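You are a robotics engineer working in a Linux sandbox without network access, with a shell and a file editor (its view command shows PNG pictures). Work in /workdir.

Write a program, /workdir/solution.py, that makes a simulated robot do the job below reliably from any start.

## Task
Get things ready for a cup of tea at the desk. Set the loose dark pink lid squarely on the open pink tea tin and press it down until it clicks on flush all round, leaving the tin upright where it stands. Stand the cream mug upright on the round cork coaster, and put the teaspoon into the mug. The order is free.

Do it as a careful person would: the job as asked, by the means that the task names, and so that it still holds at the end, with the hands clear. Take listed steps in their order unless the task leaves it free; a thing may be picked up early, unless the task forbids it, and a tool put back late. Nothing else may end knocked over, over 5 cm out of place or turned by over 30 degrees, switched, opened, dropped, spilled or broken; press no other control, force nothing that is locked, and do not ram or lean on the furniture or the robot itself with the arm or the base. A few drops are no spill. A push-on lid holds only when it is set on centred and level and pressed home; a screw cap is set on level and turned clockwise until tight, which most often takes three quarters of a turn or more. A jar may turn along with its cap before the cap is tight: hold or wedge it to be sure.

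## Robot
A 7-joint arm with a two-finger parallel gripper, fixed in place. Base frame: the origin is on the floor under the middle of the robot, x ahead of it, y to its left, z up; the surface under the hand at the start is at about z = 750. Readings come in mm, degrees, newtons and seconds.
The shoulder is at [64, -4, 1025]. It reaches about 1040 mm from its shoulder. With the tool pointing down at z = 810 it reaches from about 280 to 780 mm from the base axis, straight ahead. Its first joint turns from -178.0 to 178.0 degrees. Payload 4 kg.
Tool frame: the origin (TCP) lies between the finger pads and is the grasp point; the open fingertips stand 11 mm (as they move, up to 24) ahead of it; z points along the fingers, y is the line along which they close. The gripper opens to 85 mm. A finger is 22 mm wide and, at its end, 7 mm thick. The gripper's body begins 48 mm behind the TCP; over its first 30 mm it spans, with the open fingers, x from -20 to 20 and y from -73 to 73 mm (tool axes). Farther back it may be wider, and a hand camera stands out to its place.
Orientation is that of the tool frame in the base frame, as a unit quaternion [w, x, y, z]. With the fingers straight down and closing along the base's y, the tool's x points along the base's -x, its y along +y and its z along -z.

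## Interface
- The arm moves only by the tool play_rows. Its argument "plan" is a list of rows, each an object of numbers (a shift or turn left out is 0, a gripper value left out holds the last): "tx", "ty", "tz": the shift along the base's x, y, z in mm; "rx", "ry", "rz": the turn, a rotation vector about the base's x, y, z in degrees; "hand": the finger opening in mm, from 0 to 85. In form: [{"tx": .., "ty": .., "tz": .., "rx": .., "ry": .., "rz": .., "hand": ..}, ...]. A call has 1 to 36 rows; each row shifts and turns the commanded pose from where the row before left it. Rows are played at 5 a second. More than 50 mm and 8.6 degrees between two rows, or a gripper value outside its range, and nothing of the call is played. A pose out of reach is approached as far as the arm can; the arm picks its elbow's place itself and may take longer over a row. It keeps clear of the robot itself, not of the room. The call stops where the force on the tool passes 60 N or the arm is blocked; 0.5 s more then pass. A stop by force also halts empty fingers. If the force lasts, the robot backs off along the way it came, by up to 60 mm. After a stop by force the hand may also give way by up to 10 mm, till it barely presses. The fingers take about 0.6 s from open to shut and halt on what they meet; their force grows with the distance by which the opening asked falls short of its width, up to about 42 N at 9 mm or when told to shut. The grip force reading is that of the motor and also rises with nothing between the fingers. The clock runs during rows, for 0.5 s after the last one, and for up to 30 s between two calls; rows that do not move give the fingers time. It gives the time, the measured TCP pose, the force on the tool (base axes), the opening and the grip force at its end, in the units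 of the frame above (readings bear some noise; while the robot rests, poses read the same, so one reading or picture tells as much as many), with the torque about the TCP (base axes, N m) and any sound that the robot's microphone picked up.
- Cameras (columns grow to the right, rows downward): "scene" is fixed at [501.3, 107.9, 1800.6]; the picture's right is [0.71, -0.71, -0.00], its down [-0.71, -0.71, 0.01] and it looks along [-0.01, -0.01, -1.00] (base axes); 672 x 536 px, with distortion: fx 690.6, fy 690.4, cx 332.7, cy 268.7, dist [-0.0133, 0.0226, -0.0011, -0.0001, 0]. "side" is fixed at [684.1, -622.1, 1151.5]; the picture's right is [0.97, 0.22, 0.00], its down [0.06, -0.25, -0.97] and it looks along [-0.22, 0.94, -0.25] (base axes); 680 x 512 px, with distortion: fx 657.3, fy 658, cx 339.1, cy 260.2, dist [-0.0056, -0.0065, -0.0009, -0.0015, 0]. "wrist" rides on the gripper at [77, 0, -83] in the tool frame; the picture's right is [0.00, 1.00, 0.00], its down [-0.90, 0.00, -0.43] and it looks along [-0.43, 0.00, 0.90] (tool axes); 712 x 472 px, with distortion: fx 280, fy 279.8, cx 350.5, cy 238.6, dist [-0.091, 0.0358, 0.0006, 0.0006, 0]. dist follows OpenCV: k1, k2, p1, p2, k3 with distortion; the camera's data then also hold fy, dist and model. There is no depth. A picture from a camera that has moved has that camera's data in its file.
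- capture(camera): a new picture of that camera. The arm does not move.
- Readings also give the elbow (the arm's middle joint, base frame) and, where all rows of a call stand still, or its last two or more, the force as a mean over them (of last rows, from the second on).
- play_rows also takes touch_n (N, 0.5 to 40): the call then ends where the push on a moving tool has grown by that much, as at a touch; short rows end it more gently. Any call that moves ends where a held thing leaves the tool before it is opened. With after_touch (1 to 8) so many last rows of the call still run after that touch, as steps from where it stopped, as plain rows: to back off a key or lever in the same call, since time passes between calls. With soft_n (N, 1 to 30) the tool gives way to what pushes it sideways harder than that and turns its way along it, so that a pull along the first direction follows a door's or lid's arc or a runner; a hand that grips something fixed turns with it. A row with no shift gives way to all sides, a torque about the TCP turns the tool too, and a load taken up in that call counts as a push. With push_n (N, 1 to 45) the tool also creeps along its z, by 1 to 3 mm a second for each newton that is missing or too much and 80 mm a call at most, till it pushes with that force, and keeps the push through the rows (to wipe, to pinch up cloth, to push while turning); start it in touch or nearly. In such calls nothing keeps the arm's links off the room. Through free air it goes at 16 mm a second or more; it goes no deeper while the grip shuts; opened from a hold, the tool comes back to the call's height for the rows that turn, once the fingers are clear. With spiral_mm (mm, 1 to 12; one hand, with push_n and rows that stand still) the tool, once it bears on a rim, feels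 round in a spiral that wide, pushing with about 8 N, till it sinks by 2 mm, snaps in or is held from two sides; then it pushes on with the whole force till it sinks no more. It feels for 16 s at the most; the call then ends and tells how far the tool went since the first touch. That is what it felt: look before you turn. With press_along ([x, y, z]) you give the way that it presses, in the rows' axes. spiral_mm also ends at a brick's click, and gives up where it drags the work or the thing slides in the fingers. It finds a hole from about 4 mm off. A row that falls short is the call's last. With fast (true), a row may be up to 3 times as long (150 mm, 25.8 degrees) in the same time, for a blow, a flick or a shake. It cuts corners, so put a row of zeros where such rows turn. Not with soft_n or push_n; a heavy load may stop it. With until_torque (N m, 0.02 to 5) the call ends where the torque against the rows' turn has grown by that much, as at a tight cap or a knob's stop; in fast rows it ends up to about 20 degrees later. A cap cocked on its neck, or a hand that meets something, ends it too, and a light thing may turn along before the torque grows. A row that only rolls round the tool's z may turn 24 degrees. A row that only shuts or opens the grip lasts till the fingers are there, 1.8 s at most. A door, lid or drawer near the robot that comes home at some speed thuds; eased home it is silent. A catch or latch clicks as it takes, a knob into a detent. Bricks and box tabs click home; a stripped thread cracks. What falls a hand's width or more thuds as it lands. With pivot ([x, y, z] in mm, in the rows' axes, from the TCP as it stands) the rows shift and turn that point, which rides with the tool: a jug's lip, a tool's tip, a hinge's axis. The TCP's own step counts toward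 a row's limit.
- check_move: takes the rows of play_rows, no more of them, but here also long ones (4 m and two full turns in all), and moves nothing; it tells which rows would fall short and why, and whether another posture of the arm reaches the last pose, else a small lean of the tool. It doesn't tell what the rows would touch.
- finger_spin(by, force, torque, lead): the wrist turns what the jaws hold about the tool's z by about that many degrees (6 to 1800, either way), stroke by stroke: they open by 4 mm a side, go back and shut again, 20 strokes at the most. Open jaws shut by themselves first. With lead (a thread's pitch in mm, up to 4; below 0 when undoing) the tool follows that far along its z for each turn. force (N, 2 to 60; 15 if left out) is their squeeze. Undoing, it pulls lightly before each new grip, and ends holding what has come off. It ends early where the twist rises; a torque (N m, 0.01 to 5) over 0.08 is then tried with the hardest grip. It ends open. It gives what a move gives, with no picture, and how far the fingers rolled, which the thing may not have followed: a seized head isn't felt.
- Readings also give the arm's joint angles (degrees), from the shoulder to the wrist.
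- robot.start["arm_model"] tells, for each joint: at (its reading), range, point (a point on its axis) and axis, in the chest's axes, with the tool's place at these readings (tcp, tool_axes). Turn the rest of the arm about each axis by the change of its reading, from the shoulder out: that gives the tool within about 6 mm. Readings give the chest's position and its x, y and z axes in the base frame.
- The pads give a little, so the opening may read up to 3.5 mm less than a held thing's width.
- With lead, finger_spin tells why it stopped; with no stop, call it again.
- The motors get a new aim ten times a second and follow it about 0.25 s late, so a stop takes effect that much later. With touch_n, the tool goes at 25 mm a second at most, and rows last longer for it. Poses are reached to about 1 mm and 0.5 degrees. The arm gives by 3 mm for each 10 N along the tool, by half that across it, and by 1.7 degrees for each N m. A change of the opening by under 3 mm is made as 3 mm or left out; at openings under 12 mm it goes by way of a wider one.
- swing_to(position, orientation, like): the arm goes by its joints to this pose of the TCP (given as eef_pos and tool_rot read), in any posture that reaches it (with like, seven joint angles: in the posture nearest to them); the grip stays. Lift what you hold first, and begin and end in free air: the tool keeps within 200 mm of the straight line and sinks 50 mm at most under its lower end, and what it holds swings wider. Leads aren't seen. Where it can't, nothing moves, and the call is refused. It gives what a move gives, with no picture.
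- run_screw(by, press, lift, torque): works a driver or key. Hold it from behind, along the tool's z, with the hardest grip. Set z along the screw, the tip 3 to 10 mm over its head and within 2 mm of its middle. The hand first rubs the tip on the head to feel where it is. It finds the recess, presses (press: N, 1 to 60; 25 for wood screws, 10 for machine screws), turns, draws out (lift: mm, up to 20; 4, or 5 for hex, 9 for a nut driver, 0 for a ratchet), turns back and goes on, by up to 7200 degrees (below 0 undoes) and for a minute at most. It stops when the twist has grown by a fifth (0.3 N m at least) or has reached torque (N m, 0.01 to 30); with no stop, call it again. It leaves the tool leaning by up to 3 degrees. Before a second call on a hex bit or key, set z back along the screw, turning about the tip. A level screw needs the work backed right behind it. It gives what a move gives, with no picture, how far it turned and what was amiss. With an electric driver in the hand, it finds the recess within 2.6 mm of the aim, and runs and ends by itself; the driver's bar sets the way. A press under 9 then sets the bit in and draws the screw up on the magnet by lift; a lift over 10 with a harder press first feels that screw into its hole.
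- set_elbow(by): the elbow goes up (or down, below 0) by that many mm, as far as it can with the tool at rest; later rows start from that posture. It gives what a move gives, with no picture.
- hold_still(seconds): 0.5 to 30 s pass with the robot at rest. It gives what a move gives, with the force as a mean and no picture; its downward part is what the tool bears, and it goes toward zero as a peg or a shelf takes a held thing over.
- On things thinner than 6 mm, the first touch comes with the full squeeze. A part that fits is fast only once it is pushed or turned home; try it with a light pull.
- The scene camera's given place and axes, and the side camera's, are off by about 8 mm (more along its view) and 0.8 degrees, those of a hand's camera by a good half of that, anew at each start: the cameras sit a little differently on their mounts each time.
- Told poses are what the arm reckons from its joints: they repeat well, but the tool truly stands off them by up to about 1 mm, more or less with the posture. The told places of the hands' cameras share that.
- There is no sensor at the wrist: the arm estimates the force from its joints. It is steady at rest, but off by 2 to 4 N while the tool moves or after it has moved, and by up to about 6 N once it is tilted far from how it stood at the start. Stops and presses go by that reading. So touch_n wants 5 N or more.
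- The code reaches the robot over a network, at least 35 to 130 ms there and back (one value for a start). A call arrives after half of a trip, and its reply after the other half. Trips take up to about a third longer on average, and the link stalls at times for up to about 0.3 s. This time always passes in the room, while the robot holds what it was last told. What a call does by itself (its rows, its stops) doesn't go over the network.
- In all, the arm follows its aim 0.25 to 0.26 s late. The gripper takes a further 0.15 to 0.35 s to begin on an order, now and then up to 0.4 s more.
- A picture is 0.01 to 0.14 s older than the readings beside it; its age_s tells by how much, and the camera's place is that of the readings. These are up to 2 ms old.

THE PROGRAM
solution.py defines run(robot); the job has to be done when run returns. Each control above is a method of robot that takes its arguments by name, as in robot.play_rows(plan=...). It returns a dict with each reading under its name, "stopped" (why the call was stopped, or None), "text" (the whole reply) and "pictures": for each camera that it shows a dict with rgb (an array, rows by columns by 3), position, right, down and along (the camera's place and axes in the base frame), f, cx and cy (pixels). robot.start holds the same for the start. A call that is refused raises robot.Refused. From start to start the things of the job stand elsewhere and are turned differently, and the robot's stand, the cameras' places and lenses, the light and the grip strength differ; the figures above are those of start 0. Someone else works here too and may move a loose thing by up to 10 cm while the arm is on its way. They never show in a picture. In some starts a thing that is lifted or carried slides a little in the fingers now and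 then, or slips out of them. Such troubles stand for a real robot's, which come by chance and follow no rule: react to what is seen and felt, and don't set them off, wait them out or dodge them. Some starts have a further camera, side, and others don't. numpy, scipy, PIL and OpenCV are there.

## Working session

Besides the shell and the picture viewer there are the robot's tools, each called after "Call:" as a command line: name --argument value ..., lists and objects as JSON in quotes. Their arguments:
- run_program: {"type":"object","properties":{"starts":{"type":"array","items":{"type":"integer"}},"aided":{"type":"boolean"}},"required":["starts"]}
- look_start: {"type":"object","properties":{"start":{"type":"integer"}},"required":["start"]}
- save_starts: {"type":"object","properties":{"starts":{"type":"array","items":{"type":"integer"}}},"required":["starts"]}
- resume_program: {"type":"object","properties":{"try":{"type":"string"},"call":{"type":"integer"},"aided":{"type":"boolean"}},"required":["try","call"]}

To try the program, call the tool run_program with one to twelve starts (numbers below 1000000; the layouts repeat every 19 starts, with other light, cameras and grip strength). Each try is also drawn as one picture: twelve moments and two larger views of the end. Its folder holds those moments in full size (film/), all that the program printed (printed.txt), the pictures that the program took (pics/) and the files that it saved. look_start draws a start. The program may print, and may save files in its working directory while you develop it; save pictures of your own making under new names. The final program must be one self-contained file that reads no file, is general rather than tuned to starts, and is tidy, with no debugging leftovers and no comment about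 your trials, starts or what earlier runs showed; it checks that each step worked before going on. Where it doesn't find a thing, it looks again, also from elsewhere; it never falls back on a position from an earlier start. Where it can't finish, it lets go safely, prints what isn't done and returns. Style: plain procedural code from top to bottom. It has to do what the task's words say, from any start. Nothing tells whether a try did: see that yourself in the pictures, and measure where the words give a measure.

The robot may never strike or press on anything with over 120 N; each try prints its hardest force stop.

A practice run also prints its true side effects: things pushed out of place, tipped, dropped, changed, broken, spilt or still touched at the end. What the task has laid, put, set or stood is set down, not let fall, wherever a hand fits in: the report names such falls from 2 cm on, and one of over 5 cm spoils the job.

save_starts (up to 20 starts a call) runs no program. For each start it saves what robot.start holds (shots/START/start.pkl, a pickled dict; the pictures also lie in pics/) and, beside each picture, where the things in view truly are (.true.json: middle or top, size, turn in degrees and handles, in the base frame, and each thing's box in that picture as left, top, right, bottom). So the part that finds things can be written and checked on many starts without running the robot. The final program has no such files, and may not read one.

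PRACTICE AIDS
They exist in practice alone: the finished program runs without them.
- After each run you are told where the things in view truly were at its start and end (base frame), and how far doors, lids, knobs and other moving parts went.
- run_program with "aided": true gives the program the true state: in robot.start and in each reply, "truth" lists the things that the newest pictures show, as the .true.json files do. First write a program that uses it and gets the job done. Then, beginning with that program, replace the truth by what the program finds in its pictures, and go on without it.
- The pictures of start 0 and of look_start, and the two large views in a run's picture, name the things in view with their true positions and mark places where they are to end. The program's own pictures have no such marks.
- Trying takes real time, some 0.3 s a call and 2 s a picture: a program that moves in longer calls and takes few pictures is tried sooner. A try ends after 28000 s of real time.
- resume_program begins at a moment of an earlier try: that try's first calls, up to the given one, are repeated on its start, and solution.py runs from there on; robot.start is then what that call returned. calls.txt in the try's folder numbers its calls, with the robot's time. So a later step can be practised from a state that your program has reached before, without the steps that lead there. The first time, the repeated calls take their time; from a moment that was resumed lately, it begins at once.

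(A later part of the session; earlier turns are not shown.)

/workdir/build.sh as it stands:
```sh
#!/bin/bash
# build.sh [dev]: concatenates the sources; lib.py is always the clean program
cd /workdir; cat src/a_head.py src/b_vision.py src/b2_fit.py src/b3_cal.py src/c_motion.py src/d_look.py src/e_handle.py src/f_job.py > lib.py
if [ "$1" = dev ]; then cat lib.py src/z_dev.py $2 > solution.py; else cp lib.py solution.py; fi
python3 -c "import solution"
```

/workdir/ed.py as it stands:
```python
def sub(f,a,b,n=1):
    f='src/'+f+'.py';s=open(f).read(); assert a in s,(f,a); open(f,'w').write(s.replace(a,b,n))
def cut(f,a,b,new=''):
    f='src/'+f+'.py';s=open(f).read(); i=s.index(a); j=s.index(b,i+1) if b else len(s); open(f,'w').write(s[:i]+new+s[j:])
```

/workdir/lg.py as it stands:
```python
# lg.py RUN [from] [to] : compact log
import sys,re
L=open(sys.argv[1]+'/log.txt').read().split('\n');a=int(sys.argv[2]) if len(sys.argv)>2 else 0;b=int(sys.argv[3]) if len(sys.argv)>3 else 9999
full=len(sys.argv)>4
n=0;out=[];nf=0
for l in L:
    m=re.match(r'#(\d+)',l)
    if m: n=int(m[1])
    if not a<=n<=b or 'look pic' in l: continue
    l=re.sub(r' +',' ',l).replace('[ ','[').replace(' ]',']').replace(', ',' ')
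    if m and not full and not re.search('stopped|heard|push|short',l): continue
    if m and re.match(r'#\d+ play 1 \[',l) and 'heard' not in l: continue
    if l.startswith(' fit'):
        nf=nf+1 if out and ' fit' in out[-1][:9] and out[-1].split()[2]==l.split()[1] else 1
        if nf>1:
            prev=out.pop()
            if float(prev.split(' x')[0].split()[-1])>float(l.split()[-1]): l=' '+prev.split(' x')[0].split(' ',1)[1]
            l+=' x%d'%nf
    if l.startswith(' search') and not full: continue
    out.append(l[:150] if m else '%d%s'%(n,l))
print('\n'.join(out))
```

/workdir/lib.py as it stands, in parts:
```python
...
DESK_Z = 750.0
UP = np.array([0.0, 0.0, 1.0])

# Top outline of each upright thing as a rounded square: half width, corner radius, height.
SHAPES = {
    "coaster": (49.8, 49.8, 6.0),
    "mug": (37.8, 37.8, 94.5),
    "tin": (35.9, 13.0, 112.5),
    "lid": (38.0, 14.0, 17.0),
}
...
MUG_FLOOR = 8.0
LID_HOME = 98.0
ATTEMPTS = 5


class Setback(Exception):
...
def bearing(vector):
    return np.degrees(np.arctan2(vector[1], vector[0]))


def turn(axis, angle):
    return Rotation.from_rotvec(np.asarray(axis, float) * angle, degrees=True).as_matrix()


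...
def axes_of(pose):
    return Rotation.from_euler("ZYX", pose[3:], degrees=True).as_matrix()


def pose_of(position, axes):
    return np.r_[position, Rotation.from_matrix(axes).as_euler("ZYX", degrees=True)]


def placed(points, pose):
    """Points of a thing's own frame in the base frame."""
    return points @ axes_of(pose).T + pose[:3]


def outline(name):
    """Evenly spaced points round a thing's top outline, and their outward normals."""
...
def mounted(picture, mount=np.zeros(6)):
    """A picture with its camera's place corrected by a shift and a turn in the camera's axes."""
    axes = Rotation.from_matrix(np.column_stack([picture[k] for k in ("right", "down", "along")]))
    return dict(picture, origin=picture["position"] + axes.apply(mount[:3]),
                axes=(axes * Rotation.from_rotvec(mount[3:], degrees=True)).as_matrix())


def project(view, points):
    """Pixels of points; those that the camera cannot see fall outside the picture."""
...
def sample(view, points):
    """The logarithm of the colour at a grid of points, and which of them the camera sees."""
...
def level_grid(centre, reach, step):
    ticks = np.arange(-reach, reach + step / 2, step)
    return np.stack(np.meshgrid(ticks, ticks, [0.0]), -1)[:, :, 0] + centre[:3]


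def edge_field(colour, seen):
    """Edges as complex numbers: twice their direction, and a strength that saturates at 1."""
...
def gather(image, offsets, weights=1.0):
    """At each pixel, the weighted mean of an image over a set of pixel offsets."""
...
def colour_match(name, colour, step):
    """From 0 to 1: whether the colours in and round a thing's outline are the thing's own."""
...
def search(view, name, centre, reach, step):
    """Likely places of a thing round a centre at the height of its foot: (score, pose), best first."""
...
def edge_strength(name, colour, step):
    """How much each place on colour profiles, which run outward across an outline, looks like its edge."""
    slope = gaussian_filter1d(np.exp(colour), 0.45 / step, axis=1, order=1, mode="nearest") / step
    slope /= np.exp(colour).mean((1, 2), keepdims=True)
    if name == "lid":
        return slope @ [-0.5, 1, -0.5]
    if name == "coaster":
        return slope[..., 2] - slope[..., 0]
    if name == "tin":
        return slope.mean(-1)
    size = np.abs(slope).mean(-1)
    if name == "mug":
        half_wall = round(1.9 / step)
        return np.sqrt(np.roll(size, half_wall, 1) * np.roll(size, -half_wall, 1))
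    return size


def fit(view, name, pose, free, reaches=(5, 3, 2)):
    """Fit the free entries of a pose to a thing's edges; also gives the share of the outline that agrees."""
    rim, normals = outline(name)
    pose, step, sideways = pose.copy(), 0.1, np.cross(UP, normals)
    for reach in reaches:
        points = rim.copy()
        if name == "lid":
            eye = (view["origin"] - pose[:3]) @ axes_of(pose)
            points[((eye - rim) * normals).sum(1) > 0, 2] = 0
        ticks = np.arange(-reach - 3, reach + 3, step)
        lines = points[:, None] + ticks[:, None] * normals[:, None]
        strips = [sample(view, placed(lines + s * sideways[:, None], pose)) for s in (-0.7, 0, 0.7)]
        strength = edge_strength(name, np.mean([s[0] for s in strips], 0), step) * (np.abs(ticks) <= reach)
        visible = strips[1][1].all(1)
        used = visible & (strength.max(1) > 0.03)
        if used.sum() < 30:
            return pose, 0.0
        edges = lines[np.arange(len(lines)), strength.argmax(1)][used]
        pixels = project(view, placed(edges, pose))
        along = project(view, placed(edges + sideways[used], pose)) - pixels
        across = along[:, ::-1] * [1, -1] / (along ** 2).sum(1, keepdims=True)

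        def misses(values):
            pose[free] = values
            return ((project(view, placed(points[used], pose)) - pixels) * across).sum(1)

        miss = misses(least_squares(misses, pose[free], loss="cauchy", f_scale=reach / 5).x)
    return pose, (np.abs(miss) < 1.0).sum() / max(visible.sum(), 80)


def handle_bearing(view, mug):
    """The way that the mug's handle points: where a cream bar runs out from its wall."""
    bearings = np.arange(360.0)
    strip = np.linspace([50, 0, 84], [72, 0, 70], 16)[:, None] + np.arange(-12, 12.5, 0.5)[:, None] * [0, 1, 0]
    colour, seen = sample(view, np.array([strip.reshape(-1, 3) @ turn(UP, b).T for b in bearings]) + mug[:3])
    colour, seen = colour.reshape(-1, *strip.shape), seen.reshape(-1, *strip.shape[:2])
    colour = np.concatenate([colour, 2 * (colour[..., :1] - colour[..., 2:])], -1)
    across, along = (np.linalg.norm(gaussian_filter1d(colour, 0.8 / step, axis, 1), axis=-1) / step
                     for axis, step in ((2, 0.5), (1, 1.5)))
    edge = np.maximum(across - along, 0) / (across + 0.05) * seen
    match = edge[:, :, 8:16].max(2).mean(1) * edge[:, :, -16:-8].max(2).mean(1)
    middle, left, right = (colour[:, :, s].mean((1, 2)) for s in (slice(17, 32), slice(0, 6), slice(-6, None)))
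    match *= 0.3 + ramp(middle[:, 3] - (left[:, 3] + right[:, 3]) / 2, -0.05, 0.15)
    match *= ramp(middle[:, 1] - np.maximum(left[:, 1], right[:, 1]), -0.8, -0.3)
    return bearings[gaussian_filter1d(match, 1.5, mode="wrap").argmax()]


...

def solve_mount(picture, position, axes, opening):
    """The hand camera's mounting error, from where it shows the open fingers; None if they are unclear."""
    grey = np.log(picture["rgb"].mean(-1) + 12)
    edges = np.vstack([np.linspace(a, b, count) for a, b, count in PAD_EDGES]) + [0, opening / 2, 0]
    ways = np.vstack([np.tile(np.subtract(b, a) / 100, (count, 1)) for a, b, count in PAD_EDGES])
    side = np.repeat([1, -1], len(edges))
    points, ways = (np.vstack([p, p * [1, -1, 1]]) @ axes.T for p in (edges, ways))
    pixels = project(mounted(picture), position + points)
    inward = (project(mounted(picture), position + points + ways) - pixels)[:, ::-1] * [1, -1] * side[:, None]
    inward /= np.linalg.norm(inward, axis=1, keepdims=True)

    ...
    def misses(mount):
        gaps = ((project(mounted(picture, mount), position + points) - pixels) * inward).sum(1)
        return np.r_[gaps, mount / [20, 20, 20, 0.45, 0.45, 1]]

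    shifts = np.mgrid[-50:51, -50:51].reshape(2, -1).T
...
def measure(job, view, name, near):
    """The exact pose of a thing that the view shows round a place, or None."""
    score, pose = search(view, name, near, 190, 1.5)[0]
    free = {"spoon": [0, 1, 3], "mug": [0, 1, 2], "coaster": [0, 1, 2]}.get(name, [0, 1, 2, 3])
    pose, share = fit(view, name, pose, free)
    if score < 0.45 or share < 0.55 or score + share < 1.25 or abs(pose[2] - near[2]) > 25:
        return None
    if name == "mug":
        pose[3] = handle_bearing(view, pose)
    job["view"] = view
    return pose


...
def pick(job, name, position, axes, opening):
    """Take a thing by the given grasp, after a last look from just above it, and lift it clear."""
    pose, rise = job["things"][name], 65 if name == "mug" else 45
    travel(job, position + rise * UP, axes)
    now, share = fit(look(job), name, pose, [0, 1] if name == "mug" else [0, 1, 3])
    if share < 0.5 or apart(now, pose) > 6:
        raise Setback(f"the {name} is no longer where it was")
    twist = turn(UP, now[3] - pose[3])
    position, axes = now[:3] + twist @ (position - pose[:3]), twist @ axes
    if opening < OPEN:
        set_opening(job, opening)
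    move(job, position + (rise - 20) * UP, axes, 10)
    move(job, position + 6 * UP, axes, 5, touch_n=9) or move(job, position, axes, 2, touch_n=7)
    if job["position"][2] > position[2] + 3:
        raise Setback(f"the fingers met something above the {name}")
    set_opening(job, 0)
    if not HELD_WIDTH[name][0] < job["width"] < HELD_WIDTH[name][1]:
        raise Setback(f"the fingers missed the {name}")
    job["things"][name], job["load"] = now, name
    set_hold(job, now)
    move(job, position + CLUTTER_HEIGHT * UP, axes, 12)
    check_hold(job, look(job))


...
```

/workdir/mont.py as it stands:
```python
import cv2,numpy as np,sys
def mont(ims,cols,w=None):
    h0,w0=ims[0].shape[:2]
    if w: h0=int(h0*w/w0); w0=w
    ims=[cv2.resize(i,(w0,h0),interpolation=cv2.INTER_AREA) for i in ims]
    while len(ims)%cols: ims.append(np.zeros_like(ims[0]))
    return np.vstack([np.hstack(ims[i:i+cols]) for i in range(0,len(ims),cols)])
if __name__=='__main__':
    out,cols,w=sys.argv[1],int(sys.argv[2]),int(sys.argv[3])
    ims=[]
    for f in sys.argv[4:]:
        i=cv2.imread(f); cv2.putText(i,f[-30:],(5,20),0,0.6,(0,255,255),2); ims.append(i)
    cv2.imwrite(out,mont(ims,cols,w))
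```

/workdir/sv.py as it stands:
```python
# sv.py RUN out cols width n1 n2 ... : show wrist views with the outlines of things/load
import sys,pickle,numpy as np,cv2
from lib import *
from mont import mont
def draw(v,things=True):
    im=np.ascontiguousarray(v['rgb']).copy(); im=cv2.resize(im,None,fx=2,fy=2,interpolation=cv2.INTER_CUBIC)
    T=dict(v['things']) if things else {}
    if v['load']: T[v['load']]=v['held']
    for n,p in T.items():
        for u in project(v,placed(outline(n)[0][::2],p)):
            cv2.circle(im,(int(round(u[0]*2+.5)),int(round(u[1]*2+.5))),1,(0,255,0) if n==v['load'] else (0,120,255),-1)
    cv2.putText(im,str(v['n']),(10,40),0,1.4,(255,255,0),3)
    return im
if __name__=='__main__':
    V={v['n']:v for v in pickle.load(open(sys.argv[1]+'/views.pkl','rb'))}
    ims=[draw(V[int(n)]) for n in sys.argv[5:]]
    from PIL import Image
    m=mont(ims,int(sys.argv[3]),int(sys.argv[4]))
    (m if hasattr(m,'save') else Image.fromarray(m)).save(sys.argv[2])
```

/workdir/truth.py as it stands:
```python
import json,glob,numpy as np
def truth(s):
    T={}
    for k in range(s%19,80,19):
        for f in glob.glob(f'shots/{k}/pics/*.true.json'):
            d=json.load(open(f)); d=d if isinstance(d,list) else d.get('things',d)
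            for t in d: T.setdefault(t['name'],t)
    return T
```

```bash
cd /workdir && python3 lg.py runs/008_start0 76 175 f | grep -v '^#' | cut -c1-110; python3 sv.py runs/008_start1 v/a.png 3 640 99 105 109 129 132 135
```

```text
76 fit mug [749.4 -25.8 789.5 52. 0.1 0.1] d [-0.7 -0.3 9.3 0. 0. 0.] 0.87 x2
76 set_hold mug [-24.8 0.5 72.1] [20. -0.1 39.2]
79 search coaster 0.42 [493. 166.6 0.] 0.09 [341.5 51.1 0.]
79 fit coaster [492.7 166.9 747.9 0. 0. 0.] d [-0.2 0.3 -2.1 0. 0. 0.] 0.65
79 search coaster 0.84 [494.5 159.1 0.] 0.19 [390.5 73.1 0.]
82 search coaster 0.35 [493.5 167.1 0.] 0.08 [343.5 48.6 0.]
82 fit coaster [492.6 166.9 748.7 0. 0. 0.] d [-1. -0.2 -1.3 0. 0. 0.] 0.61
84 search coaster 0.84 [494.5 159.1 0.] 0.19 [388.5 75.1 0.]
87 search coaster 0.62 [489. 168.6 0.] 0.10 [322.5 41.1 0.]
87 fit coaster [492.2 165.9 748.1 0. 0. 0.] d [3.2 -2.7 -1.9 0. 0. 0.] 1.00
87 fit mug [380.5 212.1 804.7 15.7 15.3 12.7] d [0.4 -0.1 0.1 0. 0. 0.] 0.86
87 set_hold mug [-24.4 0.4 72.1] [20. -0.1 39.2]
90 fit mug [492.2 167.5 789.8 -24.4 0.1 0.2] d [2.6 -3.8 10.1 0. 0. 0.] 0.64 x6
90 set_hold mug [-24.7 -0.2 72.2] [20. -0.1 39.2]
97 search mug 0.91 [491.2 161.9 0.] 0.23 [381.7 149.9 0.]
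97 fit mug [491. 163.9 754.8 0. 0. 0.] d [-0.2 1.9 -1.2 0. 0. 0.] 0.97
97 handle_bearing 335.0
100 fit coaster [490.3 163.5 748.1 0. 0. 0.] d [-1.9 -2.4 0. 0. 0. 0.] 0.94
100 search spoon 0.67 [722.5 299.1 36.] 0.58 [588.5 351.1 104.]
103 search spoon 0.57 [712.5 310.1 28.] 0.48 [814.5 341.6 24.]
103 fit spoon [713.3 309.5 750. 31.8 0. 0.] d [0.8 -0.6 0. 3.8 0. 0.] 0.49
106 search spoon 0.62 [713.5 305.1 36.] 0.47 [565. 354.6 108.]
106 fit spoon [716. 302.3 750. 36.3 0. 0.] d [2.5 -2.9 0. 0.3 0. 0.] 0.42
109 search spoon 0.67 [720.5 301.1 32.] 0.58 [588.5 351.1 104.]
112 search spoon 0.58 [712. 309.1 28.] 0.46 [818.5 340.6 28.]
112 fit spoon [708.8 305.7 750. 25.9 0. 0.] d [-3.3 -3.4 0. -2.1 0. 0.] 0.40
115 search spoon 0.61 [713.5 305.1 36.] 0.47 [565. 353.1 108.]
115 fit spoon [718.1 303.4 750. 38.3 0. 0.] d [4.6 -1.8 0. 2.3 0. 0.] 0.47
118 search spoon 0.48 [621.3 -176.9 320.] 0.35 [409.3 -252.9 72.]
121 search spoon 0.39 [355.1 -128.8 4.] 0.35 [443.1 -152.8 16.]
124 search spoon 0.55 [479.1 52.8 304.] 0.55 [499.1 208.8 312.]
127 search spoon 0.45 [442.1 209.3 296.] 0.44 [307.1 225.8 136.]
127 fit spoon [442.2 210.3 750. 297.2 0. 0.] d [0.1 1. 0. 1.2 0. 0.] 0.23
130 search spoon 0.66 [719.6 306.4 28.] 0.52 [829.6 340.4 28.]
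133 search spoon 0.56 [715.6 306.9 32.] 0.47 [819.1 342.9 28.]
133 fit spoon [721. 302.3 750. 33.8 0. 0.] d [5.4 -4.6 0. 1.8 0. 0.] 0.48
136 search spoon 0.59 [448.1 494.9 188.] 0.58 [734.1 296.9 208.]
139 search spoon 0.69 [441.1 495.4 188.] 0.41 [567.1 360.4 116.]
139 fit spoon [441.7 494.7 750. 188.2 0. 0.] d [0.6 -0.7 0. 0.2 0. 0.] 0.66
142 fit spoon [445.4 497.7 750. 187.9 0. 0.] d [3.7 3. 0. -0.3 0. 0.] 0.74
148 set_hold spoon [33. -0.5 28.9] [4.9 0. -0.1]
150 fit spoon [443.2 496.4 773.3 -171.3 -11.9 0.] d [-2.8 -0.9 -8. 0.8 -12. 0.] 0.86 x2
150 set_hold spoon [35.3 -1. 45.] [-7.1 0.1 0.7]
153 search mug 0.86 [496. 161.4 0.] 0.28 [478. 236.4 0.]
153 fit mug [495.7 163.4 756.5 0. 0. 0.] d [-0.3 2. 6.5 0. 0. 0.] 0.95
153 handle_bearing 76.0
153 fit spoon [526.5 225.2 900.2 159.3 -20. -0.1] d [0.2 1.4 5.1 0.7 -8. 0.] 0.87 x2
153 set_hold spoon [36. 0.3 47.9] [-15.1 0.5 1.4]
156 fit spoon [486.6 169.2 944.4 110.7 94.1 -0.2] d [-21.3 14.8 7.9 -29.3 28.3 0.] 0.87
156 set_hold spoon [32.2 -1.8 21.1] [14.6 28.9 4.]
159 fit spoon [523. 148.9 924.9 129.1 69.6 -13.9] d [3.7 -3.5 -4.8 4.6 -4.2 0.] 0.81 x30
159 set_hold spoon [32.2 -5.4 40.1] [18.4 24.8 2.1]
162 fit spoon [481.9 154.5 952.8 128.4 63.7 9.3] d [-25. 0.9 12.2 -23. 14.9 0.] 0.82 x30
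162 set_hold spoon [34.7 -9.6 10.] [14.9 44.4 -4.8]
162!!! SETBACK the spoon keeps sliding between the fingers
171 search spoon 0.72 [430. 521.8 200.] 0.41 [568. 356.8 116.]
171 fit spoon [431.5 523.2 750. 200.2 0. 0.] d [1.5 1.4 0. 0.2 0. 0.] 0.71
174 search spoon 0.78 [432. 523.7 200.] 0.43 [564. 355.7 108.]
174 fit spoon [431.6 523.5 750. 200.2 0. 0.] d [-0.4 -0.2 0. 0.2 0. 0.] 0.78
```

View /workdir/v/a.png

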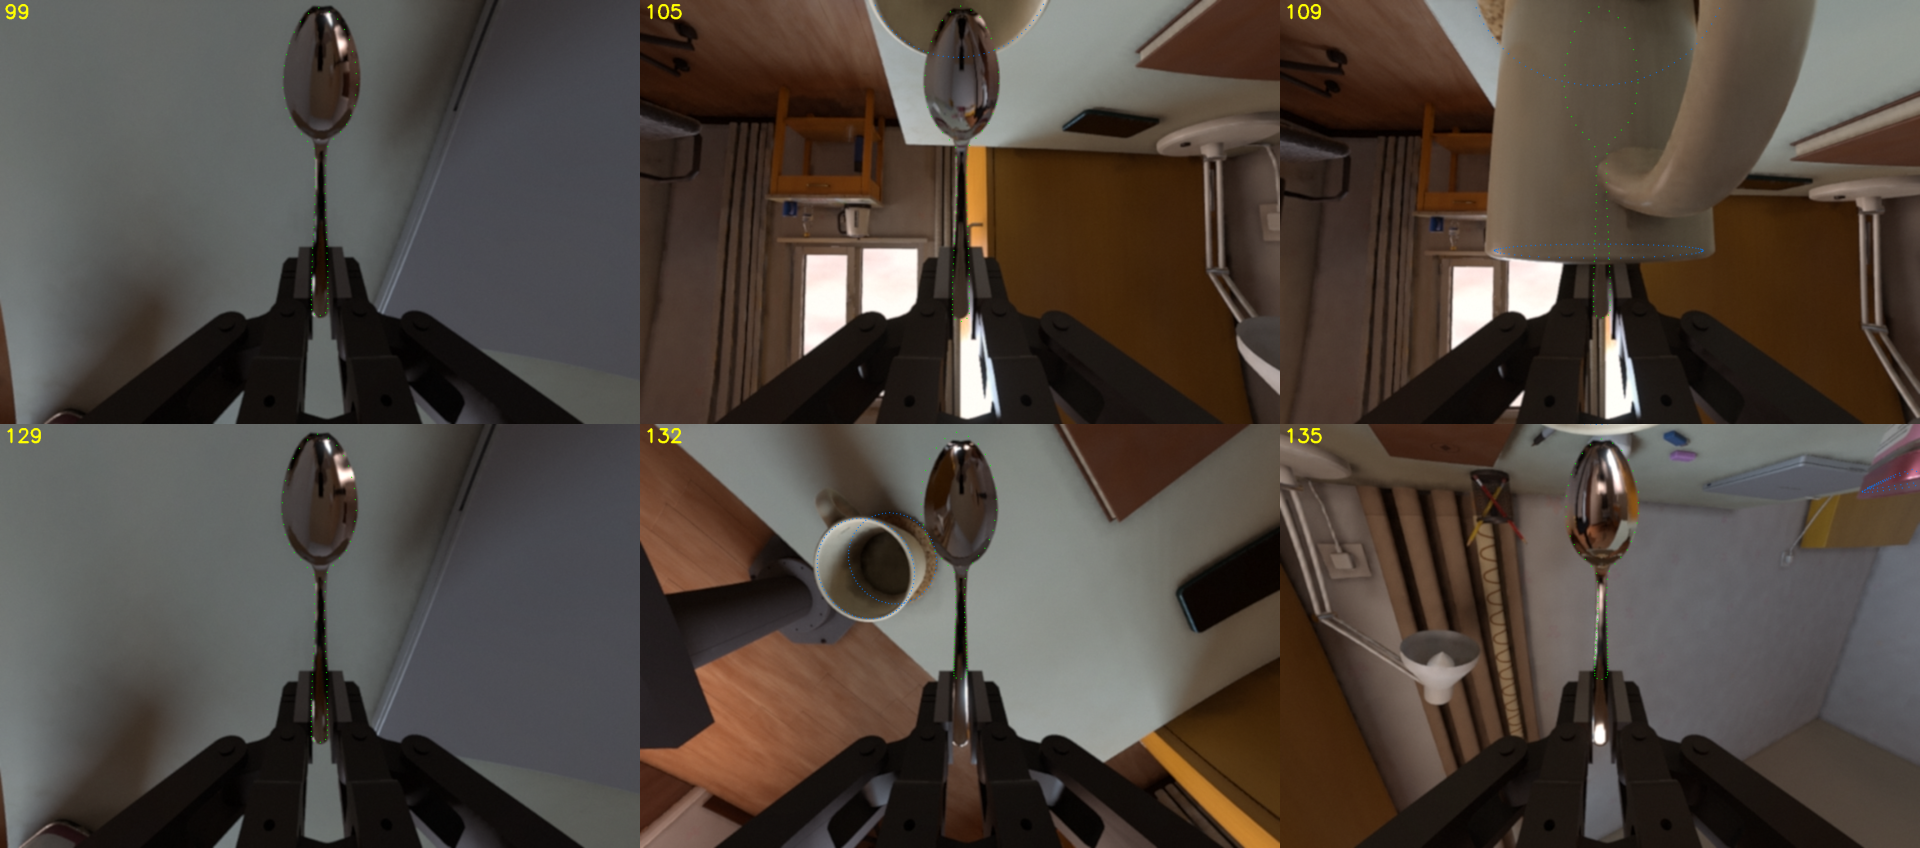

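```bash
cd /workdir && python3 lg.py runs/008_start1 0 95 | cut -c1-120; cat t8.py; python3 t8.py
```

```text
10 solve_mount [-1.4 -0.2 3.4 -0.4 0. 0.2]
13 fit mug [756.1 92.9 749.8 0. 0. 0.] d [-0. 1.6 -0.2 0. 0. 0.] 1.00
13 handle_bearing 83.0
16 fit coaster [538.6 169.5 748.4 0. 0. 0.] d [-0.5 0.1 -1.6 0. 0. 0.] 1.00
22 fit tin [322.6 356.6 749. 11.4 0. 0.] d [-0.5 -0.2 -1. 1.4 0. 0.] 0.97 x2
28 fit lid [346.7 487.8 750.5 45.1 0. 0.] d [1.2 2. 0. -0.1 0. 0.] 1.00 x2
33 set_hold lid [0.4 -0.2 15.1] [0. 0. -0.1]
35 fit lid [346.5 487.7 788.1 44.9 2. 0.] d [0. -0.8 -1.1 -0.2 2. 0.] 1.00
35 set_hold lid [-0.1 0.4 16.2] [2. 0. -0.3]
38 fit tin [322.4 358.4 749. 11.1 0. 0.] d [-0.6 -0.5 -1. 1.1 0. 0.] 0.93
38 fit lid [268.1 411.2 891.8 -45.1 1.9 -0.3] d [0.4 0.3 8.2 -0.2 -0.1 0.] 0.86 x2
38 set_hold lid [-0.1 0. 15.9] [1.9 0. -0.5]
41 fit lid [322.2 358. 881.7 -78.4 0.5 0.2] d [-0.3 -0.1 -0.1 0.5 0.4 0.] 0.92
41 set_hold lid [-0. 0.3 16.] [2.3 0. 0.]
#45 play 8 {'touch_n': 6} [323.5 360.0 866.0] F [0.5 -0.9 2.2] w 81.5 J [64 32 14 101 -8 50 -126] stopped in row 8: the 
#50 play 12 {'touch_n': 6} [323.0 358.8 891.6] F [0.4 -0.2 0.5] w 0.0 J [65 29 15 99 -7 54 -127] stopped in row 11: the 
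#51 play 8 {'push_n': 45} [322.9 358.0 889.4] F [-5.0 -8.9 45.0] w 0.0 J [64 29 14 100 -7 52 -126] heard: snap
55 fit lid [322.8 358.1 846.8 10.9 0. 0.] d [-1. -0.3 -3.3 0.9 0. 0.] 1.00
58 fit mug [755.9 92.9 749.7 0. 0. 0.] d [-0.7 1. -0.3 0. 0. 0.] 1.00
58 handle_bearing 83.0
61 fit mug [756.6 91.9 749.7 83. 0. 0.] d [0.7 -0.9 0. 0. 0. 0.] 0.96
66 set_hold mug [-27. -0.1 73.3] [20. -0.1 40.9]
68 fit mug [758.1 92.2 789.9 83.5 0.1 0.] d [2.4 0.3 2.2 0. 0. 0.] 0.68 x6
68 set_hold mug [-24.4 1.3 71.9] [20. -0.1 40.9]
71 fit coaster [541. 168.5 747.6 0. 0. 0.] d [0.4 -2.9 -2.4 0. 0. 0.] 0.70
71 fit mug [519.8 106.3 790.4 113.6 0. -0.1] d [-1. -2. 7.7 0. 0. 0.] 0.85 x6
71 set_hold mug [-23.8 1. 71.9] [20. -0.1 40.9]
74 fit mug [541. 168.2 789.3 123.5 0.5 -0.2] d [-1.2 -2.5 6.3 0. 0. 0.] 0.81 x6
74 set_hold mug [-24.1 0.1 73.] [20. -0.1 40.9]
#77 play 11 {'touch_n': 6} [541.0 166.3 833.9] F [0.2 -0.8 -3.5] w 79.2 J [-14 44 -34 98 6 37 67] stopped in row 7: the 
81 fit mug [540.1 167. 755.2 0. 0. 0.] d [-1.4 1. -0.8 0. 0. 0.] 1.00
81 handle_bearing 109.0
84 fit coaster [538. 169.4 747.6 0. 0. 0.] d [-3. 0.9 0. 0. 0. 0.] 0.52
90 fit spoon [206.7 693.5 750. 151.4 0. 0.] d [1.1 -0.3 0. -0.6 0. 0.] 0.74 x2
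import pickle,json,sys,glob,numpy as np
from scipy.ndimage import map_coordinates
exec(open('src/a_head.py').read()+open('src/b_vision.py').read()+open('src/b2_fit.py').read())
old=solve_mount
exec(open('src/b3_cal.py').read())
np.set_printoptions(precision=2,suppress=True,linewidth=200)
def model(x1,y2,y3): return [((x1,5.5,9),(x1,1.5,9),10),((6,y2,11),(-6,y2,11),12),((-11,y3,5),(-11,y3,-20),18)]
PAD_EDGES=model(*map(float,sys.argv[1:4]))
RR=lambda r:Rotation.from_quat(np.roll(r['tool_rot'],-1)).as_matrix()
M=[];F=[]
for i in range(80):
    s=pickle.load(open(f'shots/{i}/start.pkl','rb'))
    m,f=solve_mount(s['pictures']['wrist'],np.array(s['eef_pos']),RR(s),s['width']);M.append(m);F.append(f[:-6])
M=np.array(M);F=np.array(F);q=np.percentile(abs(F),80,axis=1);ok=q<.5
print(ok.sum(),np.sort(q)[::8],'\nmean',M[ok].mean(0),'sd',M[ok].std(0));print(np.median(F[ok],0)[::2])
TN={'tin':'tea tin','spoon':'teaspoon'};out={}
for d in sorted(glob.glob('runs/006_*')):
    L=pickle.load(open(d+'/log.pkl','rb'));i=int(d.split('start')[1]);s=pickle.load(open(f'shots/{i}/start.pkl','rb'))
    pic=dict(s['pictures']['wrist'],rgb=np.mean([x[1]['pictures']['wrist']['rgb'] for x in L[1:]],0))
    m,f=solve_mount(pic,np.array(s['eef_pos']),RR(s),s['width'])
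    if len(sys.argv)>4: print(i,m,m-M[i],np.percentile(abs(f),80).round(2))
    for n,s,r in L[1:]:
        if n=='coaster' and s is not L[1][1]: continue
        v=mounted(s['pictures']['wrist'],m)
        f=search(v,n,np.r_[v['origin'][:2],750],130,1.5)
        p,q=fit(v,n,f[0][1],[0,1]+[2]*(n!='spoon')+([3] if n not in('mug','coaster') else []))
        T={t['name']:t for t in s['truth']}.get(TN.get(n,n))
        if not T: continue
        c=np.array(T['centre'])-(19*level(T['yaw']) if n=='mug' else 0);y=T['yaw']
        out.setdefault(n,[]).append(np.r_[((p[:3]-c)@turn(UP,bearing(c)))[:2],p[2]-750,wrap(p[3]-y,90)*(n not in('mug','coaster')),q])
for n in out: print(n,len(out[n]),np.mean(out[n],0),np.std(out[n],0))Traceback (most recent call last):
  File "/workdir/t8.py", line 4, in <module>
    old=solve_mount
        ^^^^^^^^^^^
NameError: name 'solve_mount' is not defined
```

```bash
cd /workdir && python3 - <<'EOF'
from ed import *
sub('a_head','UP = np.array([0.0, 0.0, 1.0])\n','UP = np.array([0.0, 0.0, 1.0])\nX, Y, Z, ROLL, PITCH, YAW = range(6)\n')
sub('b_vision','def placed(','''def shifted(pose, change, origin, axes):
    """A pose after a change: a shift along the given axes and a turn about them at the origin."""
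    spin = turn(axes @ change[3:], 1)
    return pose_of(origin + axes @ change[:3] + spin @ (pose[:3] - origin), spin @ axes_of(pose))


def placed(''')
cut('b2_fit','def fit(','def handle_bearing','''def fit(view, name, pose, free, frame=None):
    """Fit a pose to a thing's edges by the free shifts and turns; also gives the share of the outline that agrees."""
    rim, normals = outline(name)
    step, sideways, moves = 0.1, np.cross(UP, normals), np.eye(6)[free]
    frame = frame or (pose[:3], np.eye(3))
    for reach in (5, 3, 2):
        points = rim.copy()
        if name == "lid":
            eye = (view["origin"] - pose[:3]) @ axes_of(pose)
            points[((eye - rim) * normals).sum(1) > 0, 2] = LID_SKIRT
        ticks = np.arange(-reach - 3, reach + 3, step)
        lines = points[:, None] + ticks[:, None] * normals[:, None]
        strips = [sample(view, placed(lines + s * sideways[:, None], pose)) for s in (-0.7, 0, 0.7)]
        strength = edge_strength(name, np.mean([s[0] for s in strips], 0), step) * (np.abs(ticks) <= reach)
        visible = strips[1][1].all(1)
        used = visible & (strength.max(1) > 0.03)
        if used.sum() < 30:
            return pose, 0.0
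        edges = lines[np.arange(len(lines)), strength.argmax(1)][used]
        pixels = project(view, placed(edges, pose))
        along = project(view, placed(edges + sideways[used], pose)) - pixels
        across = along[:, ::-1] * [1, -1] / (along ** 2).sum(1, keepdims=True)

        def misses(values):
            trial = shifted(pose, values @ moves, *frame)
            return ((project(view, placed(points[used], trial)) - pixels) * across).sum(1)

        result = least_squares(misses, np.zeros(len(free)), loss="cauchy", f_scale=reach / 5)
        pose = shifted(pose, result.x @ moves, *frame)
    DBG[:] = pixels, result.fun
    return pose, (np.abs(result.fun) < 1.0).sum() / max(visible.sum(), 80)


''')
sub('a_head','LID_HOME = 98.0\n','LID_HOME = 98.0\nLID_SKIRT = 0.0\nDBG = []\n')
sub('d_look','{"spoon": [0, 1, 3], "mug": [0, 1, 2], "coaster": [0, 1, 2]}.get(name, [0, 1, 2, 3])','{"spoon": [X, Y, YAW], "mug": [X, Y, Z], "coaster": [X, Y, Z]}.get(name, [X, Y, Z, YAW])')
sub('e_handle','[0, 1] if name == "mug" else [0, 1, 3]','[X, Y] if name == "mug" else [X, Y, YAW]')
sub('b3_cal','def solve_mount(picture, position, axes, opening):\n    """The hand camera\'s mounting error, from where it shows the open fingers; None if they are unclear."""\n','''def solve_mount(picture, sightings):
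    """The hand camera's mounting error; None if the picture does not show the open fingers clearly.

    It puts the fingers where they are, and makes the sightings (view, pose) of one thing agree.
    """
    position, axes, opening = picture["hand"]
''')
sub('b3_cal','''        return np.r_[gaps, mount / [20, 20, 20, 0.45, 0.45, 1]]
''','''        places = []
        for view, pose in sightings:
            trial = mounted(view, mount)
            places.append((trial["origin"] + trial["axes"] @ view["axes"].T @ (pose[:3] - view["origin"]))[:2])
        return np.r_[gaps, mount / [20, 20, 20, 0.45, 0.45, 1], 8 * np.diff(np.reshape(places, (-1, 2)), axis=0).ravel()]
''')
EOF
./build.sh dev; cat > t22.py <<'EOF'
import pickle,numpy as np,cv2,lib,glob,time
from lib import *
from sv import draw
from mont import mont
from PIL import Image
np.set_printoptions(precision=2,suppress=True,linewidth=160)
ims=[]
for r in ('007_start3','008_start0','008_start1'):
    V=[v for v in pickle.load(open('runs/'+r+'/views.pkl','rb')) if v['load']=='mug']
    v=V[0];p,a,w=v['hand'];hold=(v['held'][:3]-p)@a,a.T@axes_of(v['held'])
    for v in (V[0],V[1],V[-1]):
        p,a,w=v['hand'];e=pose_of(p+a@hold[0],a@hold[1])
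        q,s=fit(v,'mug',e,[X,Y,Z]);print(r,v['n'],(q-e)[:3]@a,round(s,2))
        im=draw(dict(v,held=e),False)
        for u,f in zip(*lib.DBG): cv2.circle(im,(int(u[0]*2+1),int(u[1]*2+1)),2,(255,0,0) if abs(f)>1 else (0,0,255),-1)
        ims.append(im[100:900,330:1070])
Image.fromarray(mont(ims[3:],3,600)).save('v/a.png')
EOF
python3 t22.py
```

```text
007_start3 106 [ 1.35  0.6  -2.21] 0.71
007_start3 109 [ 1.38  0.32 -1.15] 0.66
007_start3 115 [ 1.01  0.22 -1.34] 0.65
008_start0 77 [ 2.45  0.44 -1.38] 0.66
008_start0 80 [ 2.46 -0.71 -1.63] 0.6
008_start0 91 [ 2.5  -0.51 -1.06] 0.63
008_start1 69 [ 2.6   1.35 -1.38] 0.68
008_start1 72 [ 3.12  0.79 -1.08] 0.64
008_start1 75 [ 3.23  0.74 -2.75] 0.68
```

View /workdir/v/a.png

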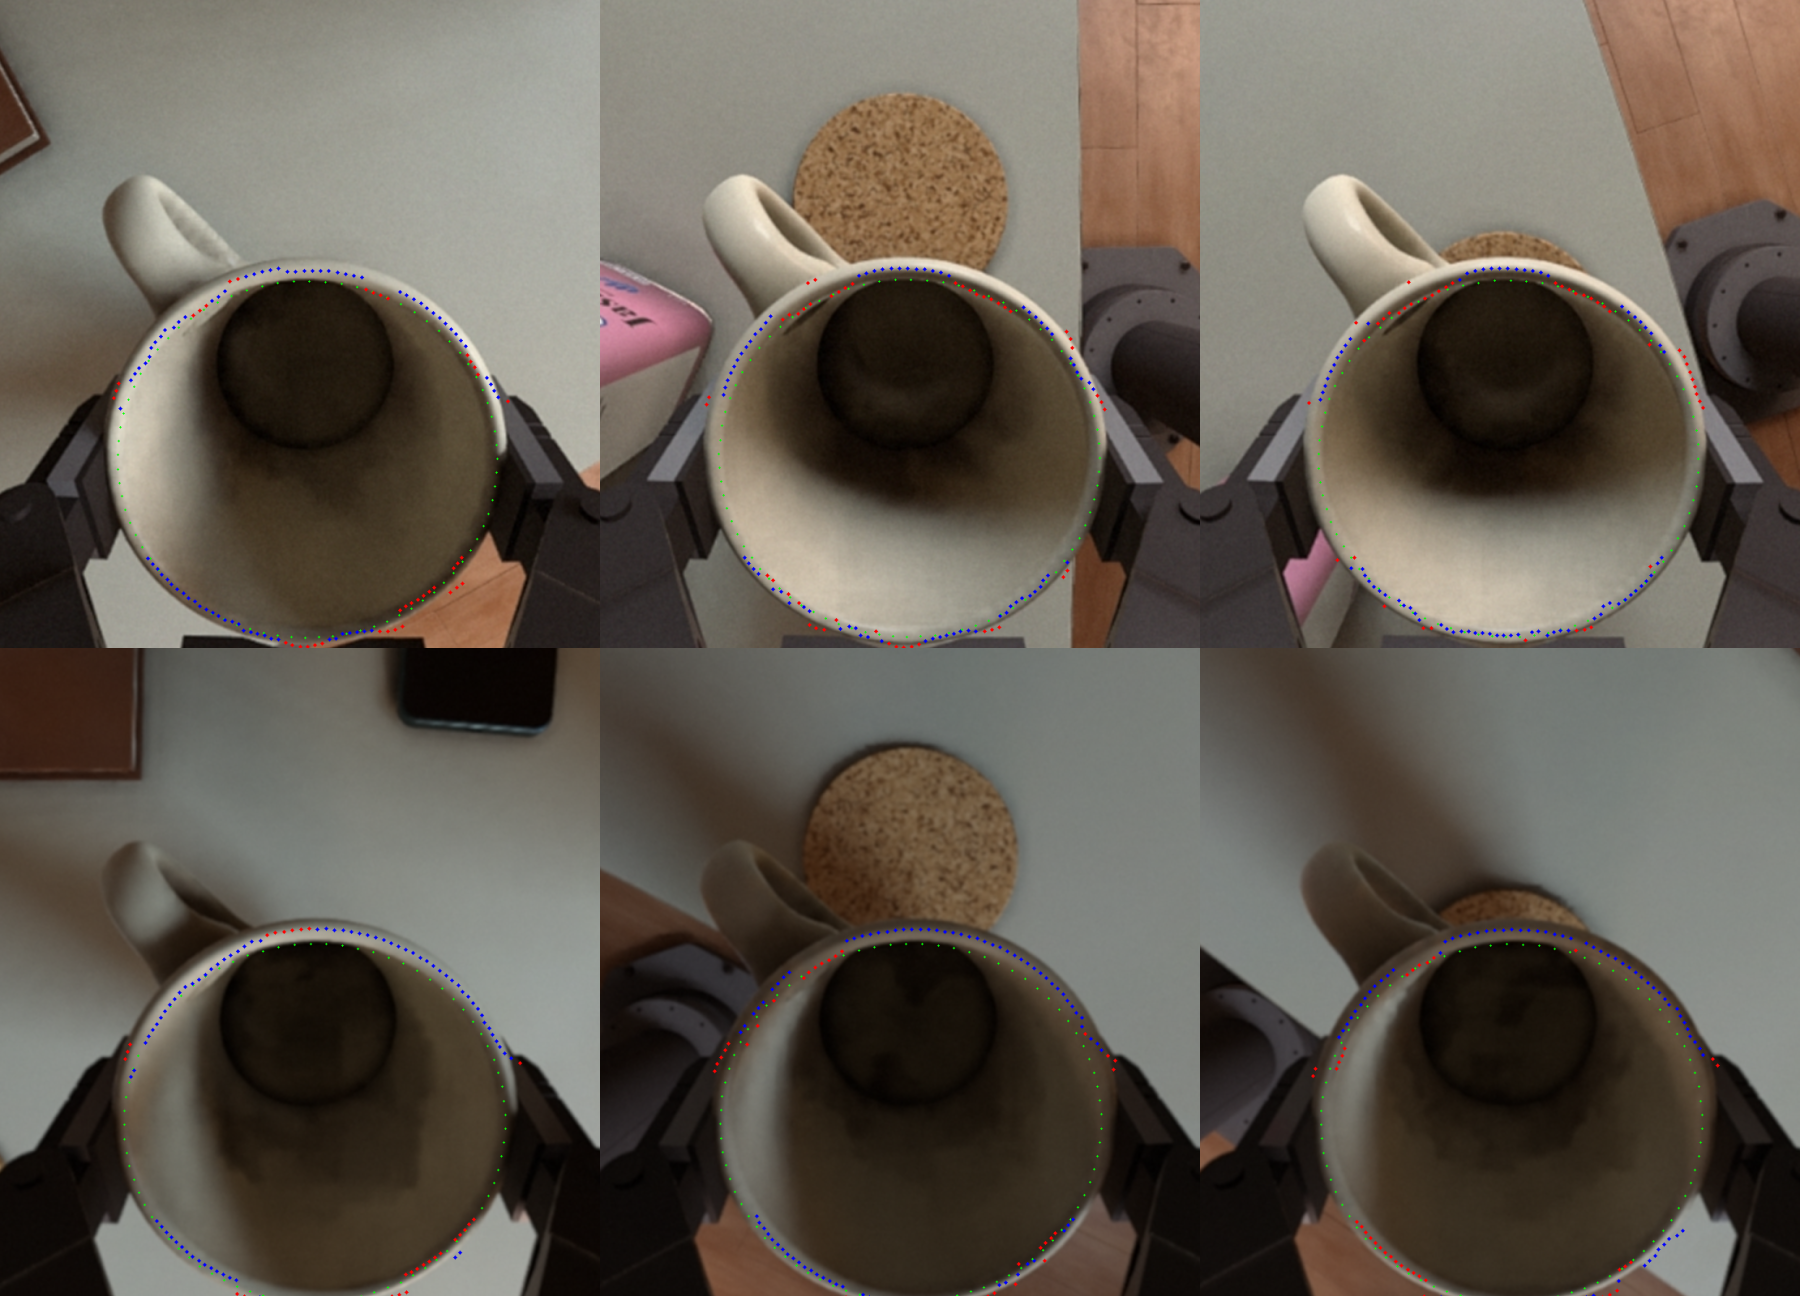

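```bash
cd /workdir && python3 - <<'EOF'
from ed import *
sub('a_head','''    "mug": (37.8, 37.8, 94.5),
''','''    "mug": (37.8, 37.8, 94.5),
    "mug floor": (33.0, 33.0, 8.0),
''')
sub('b2_fit','''    size = np.abs(slope)''','''    if name == "mug floor":
        return 2 * gaussian_filter1d(colour.mean(-1), 1 / step, axis=1, order=2, mode="nearest", truncate=6) / step ** 2
    size = np.abs(slope)''')
EOF
./build.sh dev; cat > t23.py <<'EOF'
import pickle,numpy as np,cv2,lib,glob,time
from lib import *
np.set_printoptions(precision=2,suppress=True,linewidth=160)
for rad in (33,34):
  lib.SHAPES['mug floor']=(rad,rad,8.);print(rad)
  for r in ('007_start3','008_start0','008_start1'):
    A=pickle.load(open('runs/'+r+'/views.pkl','rb'))
    i=[v['load'] for v in A].index('mug')
    for v in A[i-2:i]:
        e=A[i-1]['things']['mug'];q,s=fit(v,'mug floor',e,[X,Y,Z]);print(r,v['n'],'free',(q-e)[:3],round(s,2))
    V=[v for v in A if v['load']=='mug']
    v=V[0];p,a,w=v['hand'];hold=(v['held'][:3]-p)@a,a.T@axes_of(v['held'])
    for v in (V[0],V[1],V[-1]):
        p,a,w=v['hand'];e=pose_of(p+a@hold[0],a@hold[1])
        q,s=fit(v,'mug floor',e,[X,Y,Z]);print(r,v['n'],(q-e)[:3]@turn(UP,bearing(a[:,0])),round(s,2))
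EOF
python3 t23.py; cat t4.py | head -30
```

```text
33
007_start3 96 free [-1.44  1.74 -2.99] 1.0
007_start3 99 free [-1.23  3.12 -2.29] 0.81
007_start3 106 [-1.36  0.73 -0.14] 0.75
007_start3 109 [-1.25  0.73 -0.1 ] 0.74
007_start3 115 [-1.38  0.84 -0.71] 0.72
008_start0 67 free [-1.8   0.5  -3.14] 1.0
008_start0 70 free [-1.56 -0.54 -1.38] 1.0
008_start0 77 [ 0.05 -0.01  0.09] 0.99
008_start0 80 [-0.32  0.56  0.23] 0.97
008_start0 91 [-0.32  0.4   0.41] 0.98
008_start1 59 free [-1.3   0.85 -6.07] 1.0
008_start1 62 free [-0.83 -1.22 -3.83] 0.99
008_start1 69 [ 0.16 -0.03 -0.88] 0.86
008_start1 72 [ 0.37 -0.78 -0.5 ] 0.86
008_start1 75 [ 0.54 -0.57 -0.48] 0.86
34
007_start3 96 free [ -1.57   1.98 -11.42] 1.0
007_start3 99 free [-2.49  3.88 -9.68] 0.81
007_start3 106 [-2.83  0.91 -5.67] 0.74
007_start3 109 [-2.72  0.89 -5.61] 0.73
007_start3 115 [-2.01  0.88 -6.28] 0.73
008_start0 67 free [ -1.82   0.49 -11.14] 1.0
008_start0 70 free [-2.82 -0.87 -8.39] 1.0
008_start0 77 [-1.22 -0.04 -4.97] 0.99
008_start0 80 [-1.61  0.55 -4.8 ] 0.97
008_start0 91 [-1.62  0.38 -4.67] 0.98
008_start1 59 free [ -1.34   0.78 -14.22] 1.0
008_start1 62 free [ -1.76  -2.17 -10.96] 0.99
008_start1 69 [-1.16 -0.12 -5.96] 0.86
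008_start1 72 [-0.93 -0.85 -5.58] 0.86
008_start1 75 [-0.78 -0.67 -5.56] 0.86
import pickle,json,sys,time,numpy as np
exec(open('src/a_head.py').read()+open('src/b_vision.py').read())
cv2.setNumThreads(1)
from multiprocessing import Pool
def one(i):
    s=pickle.load(open(f'shots/{i}/start.pkl','rb'));T={t['name']:t for t in json.load(open(f'shots/{i}/pics/000_scene.true.json'))['things']}
    v=mounted(s['pictures']['scene']);out={}
    for n,tn in(('lid','lid'),('tin','tea tin'),('mug','mug'),('coaster','coaster'),('spoon','teaspoon')):
        if len(sys.argv)>1 and n not in sys.argv: continue
        f=search(v,n,np.array([450,200,750.]),700,2.)
        if tn in T:
            c=np.array(T[tn]['centre'])-(19*level(T[tn]['yaw']) if n=='mug' else 0)
        elif n=='lid': c=f[0][1]
        else: print(i,n,'not in view',f[0]);continue
        g=[x for x in f if apart(x[1],c)<45];b=[x for x in f if apart(x[1],c)>=45]
        out[n]=(g[0][0] if g else 0,b[0][0],apart(g[0][1],c) if g else -1,i,np.round(b[0][1][:2]).tolist(),abs(wrap(g[0][1][3]-T[tn]['yaw'],360 if n=='spoon' else 90)) if g and tn in T else 0)
    return out
t=time.time()
R=Pool(2).map(one,range(80));print(time.time()-t)
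for n in R[0]:
    a=[r[n] for r in R if n in r];print(n,'true',np.percentile([x[0] for x in a],[0,5,50]).round(2),'false',np.percentile([x[1] for x in a],[50,95,100]).round(2),'err',max(x[2] for x in a),'yaw',max(x[5] for x in a))
    for x in sorted(a,key=lambda x:x[0]-x[1])[:5]: print('   %.2f %.2f'%x[:2],x[3:5])
```

```bash
cd /workdir && cat > t24.py <<'EOF'
import pickle,json,sys,time,glob,numpy as np
from lib import *
from truth import truth
cv2.setNumThreads(1)
from multiprocessing import Pool
points,normals=outline('spoon');s=points[:,0]
parts=[s<=-25,(s>-25)&(s<=22),(s>22)&(s<=35),(s>35)&(s<=58),s>58]
n=np.array([p.sum() for p in parts],np.float32)[:,None,None]
def combos(m):
    h=(m[:2]*n[:2]).sum(0)/n[:2].sum();b=(m[2:]*n[2:]).sum(0)/n[2:].sum();e=(m[2]+m[4])/2
    c=np.clip(m,0.02,1)
    return [np.minimum(h,b),np.minimum(np.minimum(h,b),e),np.exp(np.log(c).mean(0)),(np.clip(h,0,1)*np.clip(e,0,1)*c[3])**(1/3),np.sqrt(np.clip(h,0,1)*np.clip(np.minimum(e,b),0,1))]
def S(view,centre,reach,step,c):
    grid=level_grid(centre,reach,step);colour,seen=sample(view,grid+7*UP);edges=edge_field(colour,seen)
    best=0
    for yaw in range(0,360,4):
        o=points@turn(UP,yaw).T/step;d=((normals[:,0]+1j*normals[:,1])*np.exp(1j*np.radians(yaw)))**2
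        m=np.array([gather(edges.real,o[p],d[p].real)+gather(edges.imag,o[p],d[p].imag) for p in parts])
        best=np.maximum(best,combos(m))
    best=best*colour_match('spoon',colour,step)*seen
    dist=np.linalg.norm(grid[...,:2]-c[:2],axis=-1)
    return best[:,dist<40].max(1),best[:,dist>100].max(1)
def one(i):
    if isinstance(i,int):
        s=pickle.load(open(f'shots/{i}/start.pkl','rb'));c=np.array(truth(i)['teaspoon']['centre'])
        return S(mounted(s['pictures']['scene']),np.array([500,400,750.]),450,2.,c)
    v,c=i
    return S(v,np.r_[v['origin'][:2],750],380,2.,c)
if __name__=='__main__':
    np.set_printoptions(precision=2,suppress=True,linewidth=200)
    R=np.array(Pool(2).map(one,range(57)));np.save('t24.npy',R)
    for k in range(5):
        t,f=R[:,0,k],R[:,1,k];print(k,'true',np.percentile(t,[5,10,50]),'false',np.percentile(f,[50,90,100]),'lost',np.where(t<f)[0])
    V=[v for v in pickle.load(open('runs/008_start0/views.pkl','rb')) if v['n'] in(10,20,23,26,131,137,140,104)]
    for v,r in zip(V,Pool(2).map(one,[(v,np.array([444,498.])) for v in V])): print(v['n'],*r)
EOF
time python3 t24.py
```

```text
0 true [0.48 0.56 0.73] false [0.63 0.66 0.71] lost [ 0  7  8 19 33 34 38 45 51 52 53]
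1 true [0.48 0.54 0.7 ] false [0.58 0.63 0.68] lost [ 0 13 19 33 34 38 45 46 51 52]
2 true [0.53 0.58 0.76] false [0.63 0.66 0.7 ] lost [ 0 25 33 34 38 45 51 52]
3 true [0.58 0.6  0.76] false [0.66 0.69 0.72] lost [ 0  8 34 38 45 51 52]
4 true [0.52 0.57 0.75] false [0.62 0.66 0.71] lost [ 0 33 34 38 45 51 52]
20 [0.41 0.41 0.47 0.5  0.46] [0.65 0.62 0.65 0.67 0.65]
23 [0.14 0.14 0.19 0.2  0.18] [0.45 0.45 0.46 0.54 0.47]
26 [0.16 0.16 0.15 0.19 0.16] [0.35 0.35 0.37 0.38 0.36]
104 [0.12 0.12 0.1  0.15 0.14] [0.66 0.63 0.65 0.67 0.65]
131 [0. 0. 0. 0. 0.] [0.66 0.64 0.65 0.67 0.66]
137 [0.6  0.6  0.69 0.73 0.66] [0.59 0.53 0.52 0.6  0.54]
140 [0.61 0.61 0.67 0.69 0.65] [0.66 0.56 0.61 0.67 0.6 ]
real	4m56.069s
user	8m23.502s
sys	0m3.881s
```

```bash
cd /workdir && cat > t25.py <<'EOF'
import pickle,numpy as np,cv2
from lib import *
from truth import truth
from mont import mont
from PIL import Image
V={v['n']:v for v in pickle.load(open('runs/008_start0/views.pkl','rb'))}
sc=lambda i:mounted(pickle.load(open(f'shots/{i}/start.pkl','rb'))['pictures']['scene'])
ims=[];es=[]
for v,c in((V[104],(715,305)),(V[140],(444,498)),(sc(0),(720,300)),(sc(0),(444,498)),(sc(45),truth(45)['teaspoon']['centre'][:2]),(sc(52),truth(52)['teaspoon']['centre'][:2])):
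    c=np.r_[c,750.];s,p=search(v,'spoon',c,100,2.)[0]
    col,seen=sample(v,level_grid(c,100,2.)+7*UP);e=edge_field(col,seen)
    im=cv2.resize(np.clip((np.exp(col)-12)*1.5,0,255).astype(np.uint8),None,fx=3,fy=3,interpolation=cv2.INTER_CUBIC)
    ei=cv2.resize(cv2.cvtColor(np.dstack([np.angle(e)%(2*np.pi)*28.6,e.real*0+255,abs(e)*255]).astype(np.uint8),cv2.COLOR_HSV2RGB),None,fx=3,fy=3,interpolation=0)
    for q in placed(outline('spoon')[0][::3],p): cv2.circle(ei,tuple(((q[:2]-c[:2]+101)*1.5).astype(int).tolist()),1,(255,255,255),-1)
    cv2.putText(im,'%.2f'%s,(5,20),0,.7,(255,255,0),2);ims.append(im);es.append(ei)
Image.fromarray(mont(ims+es,6)).save('v/a.png')
EOF
python3 t25.py
```

```text
(no output)
```

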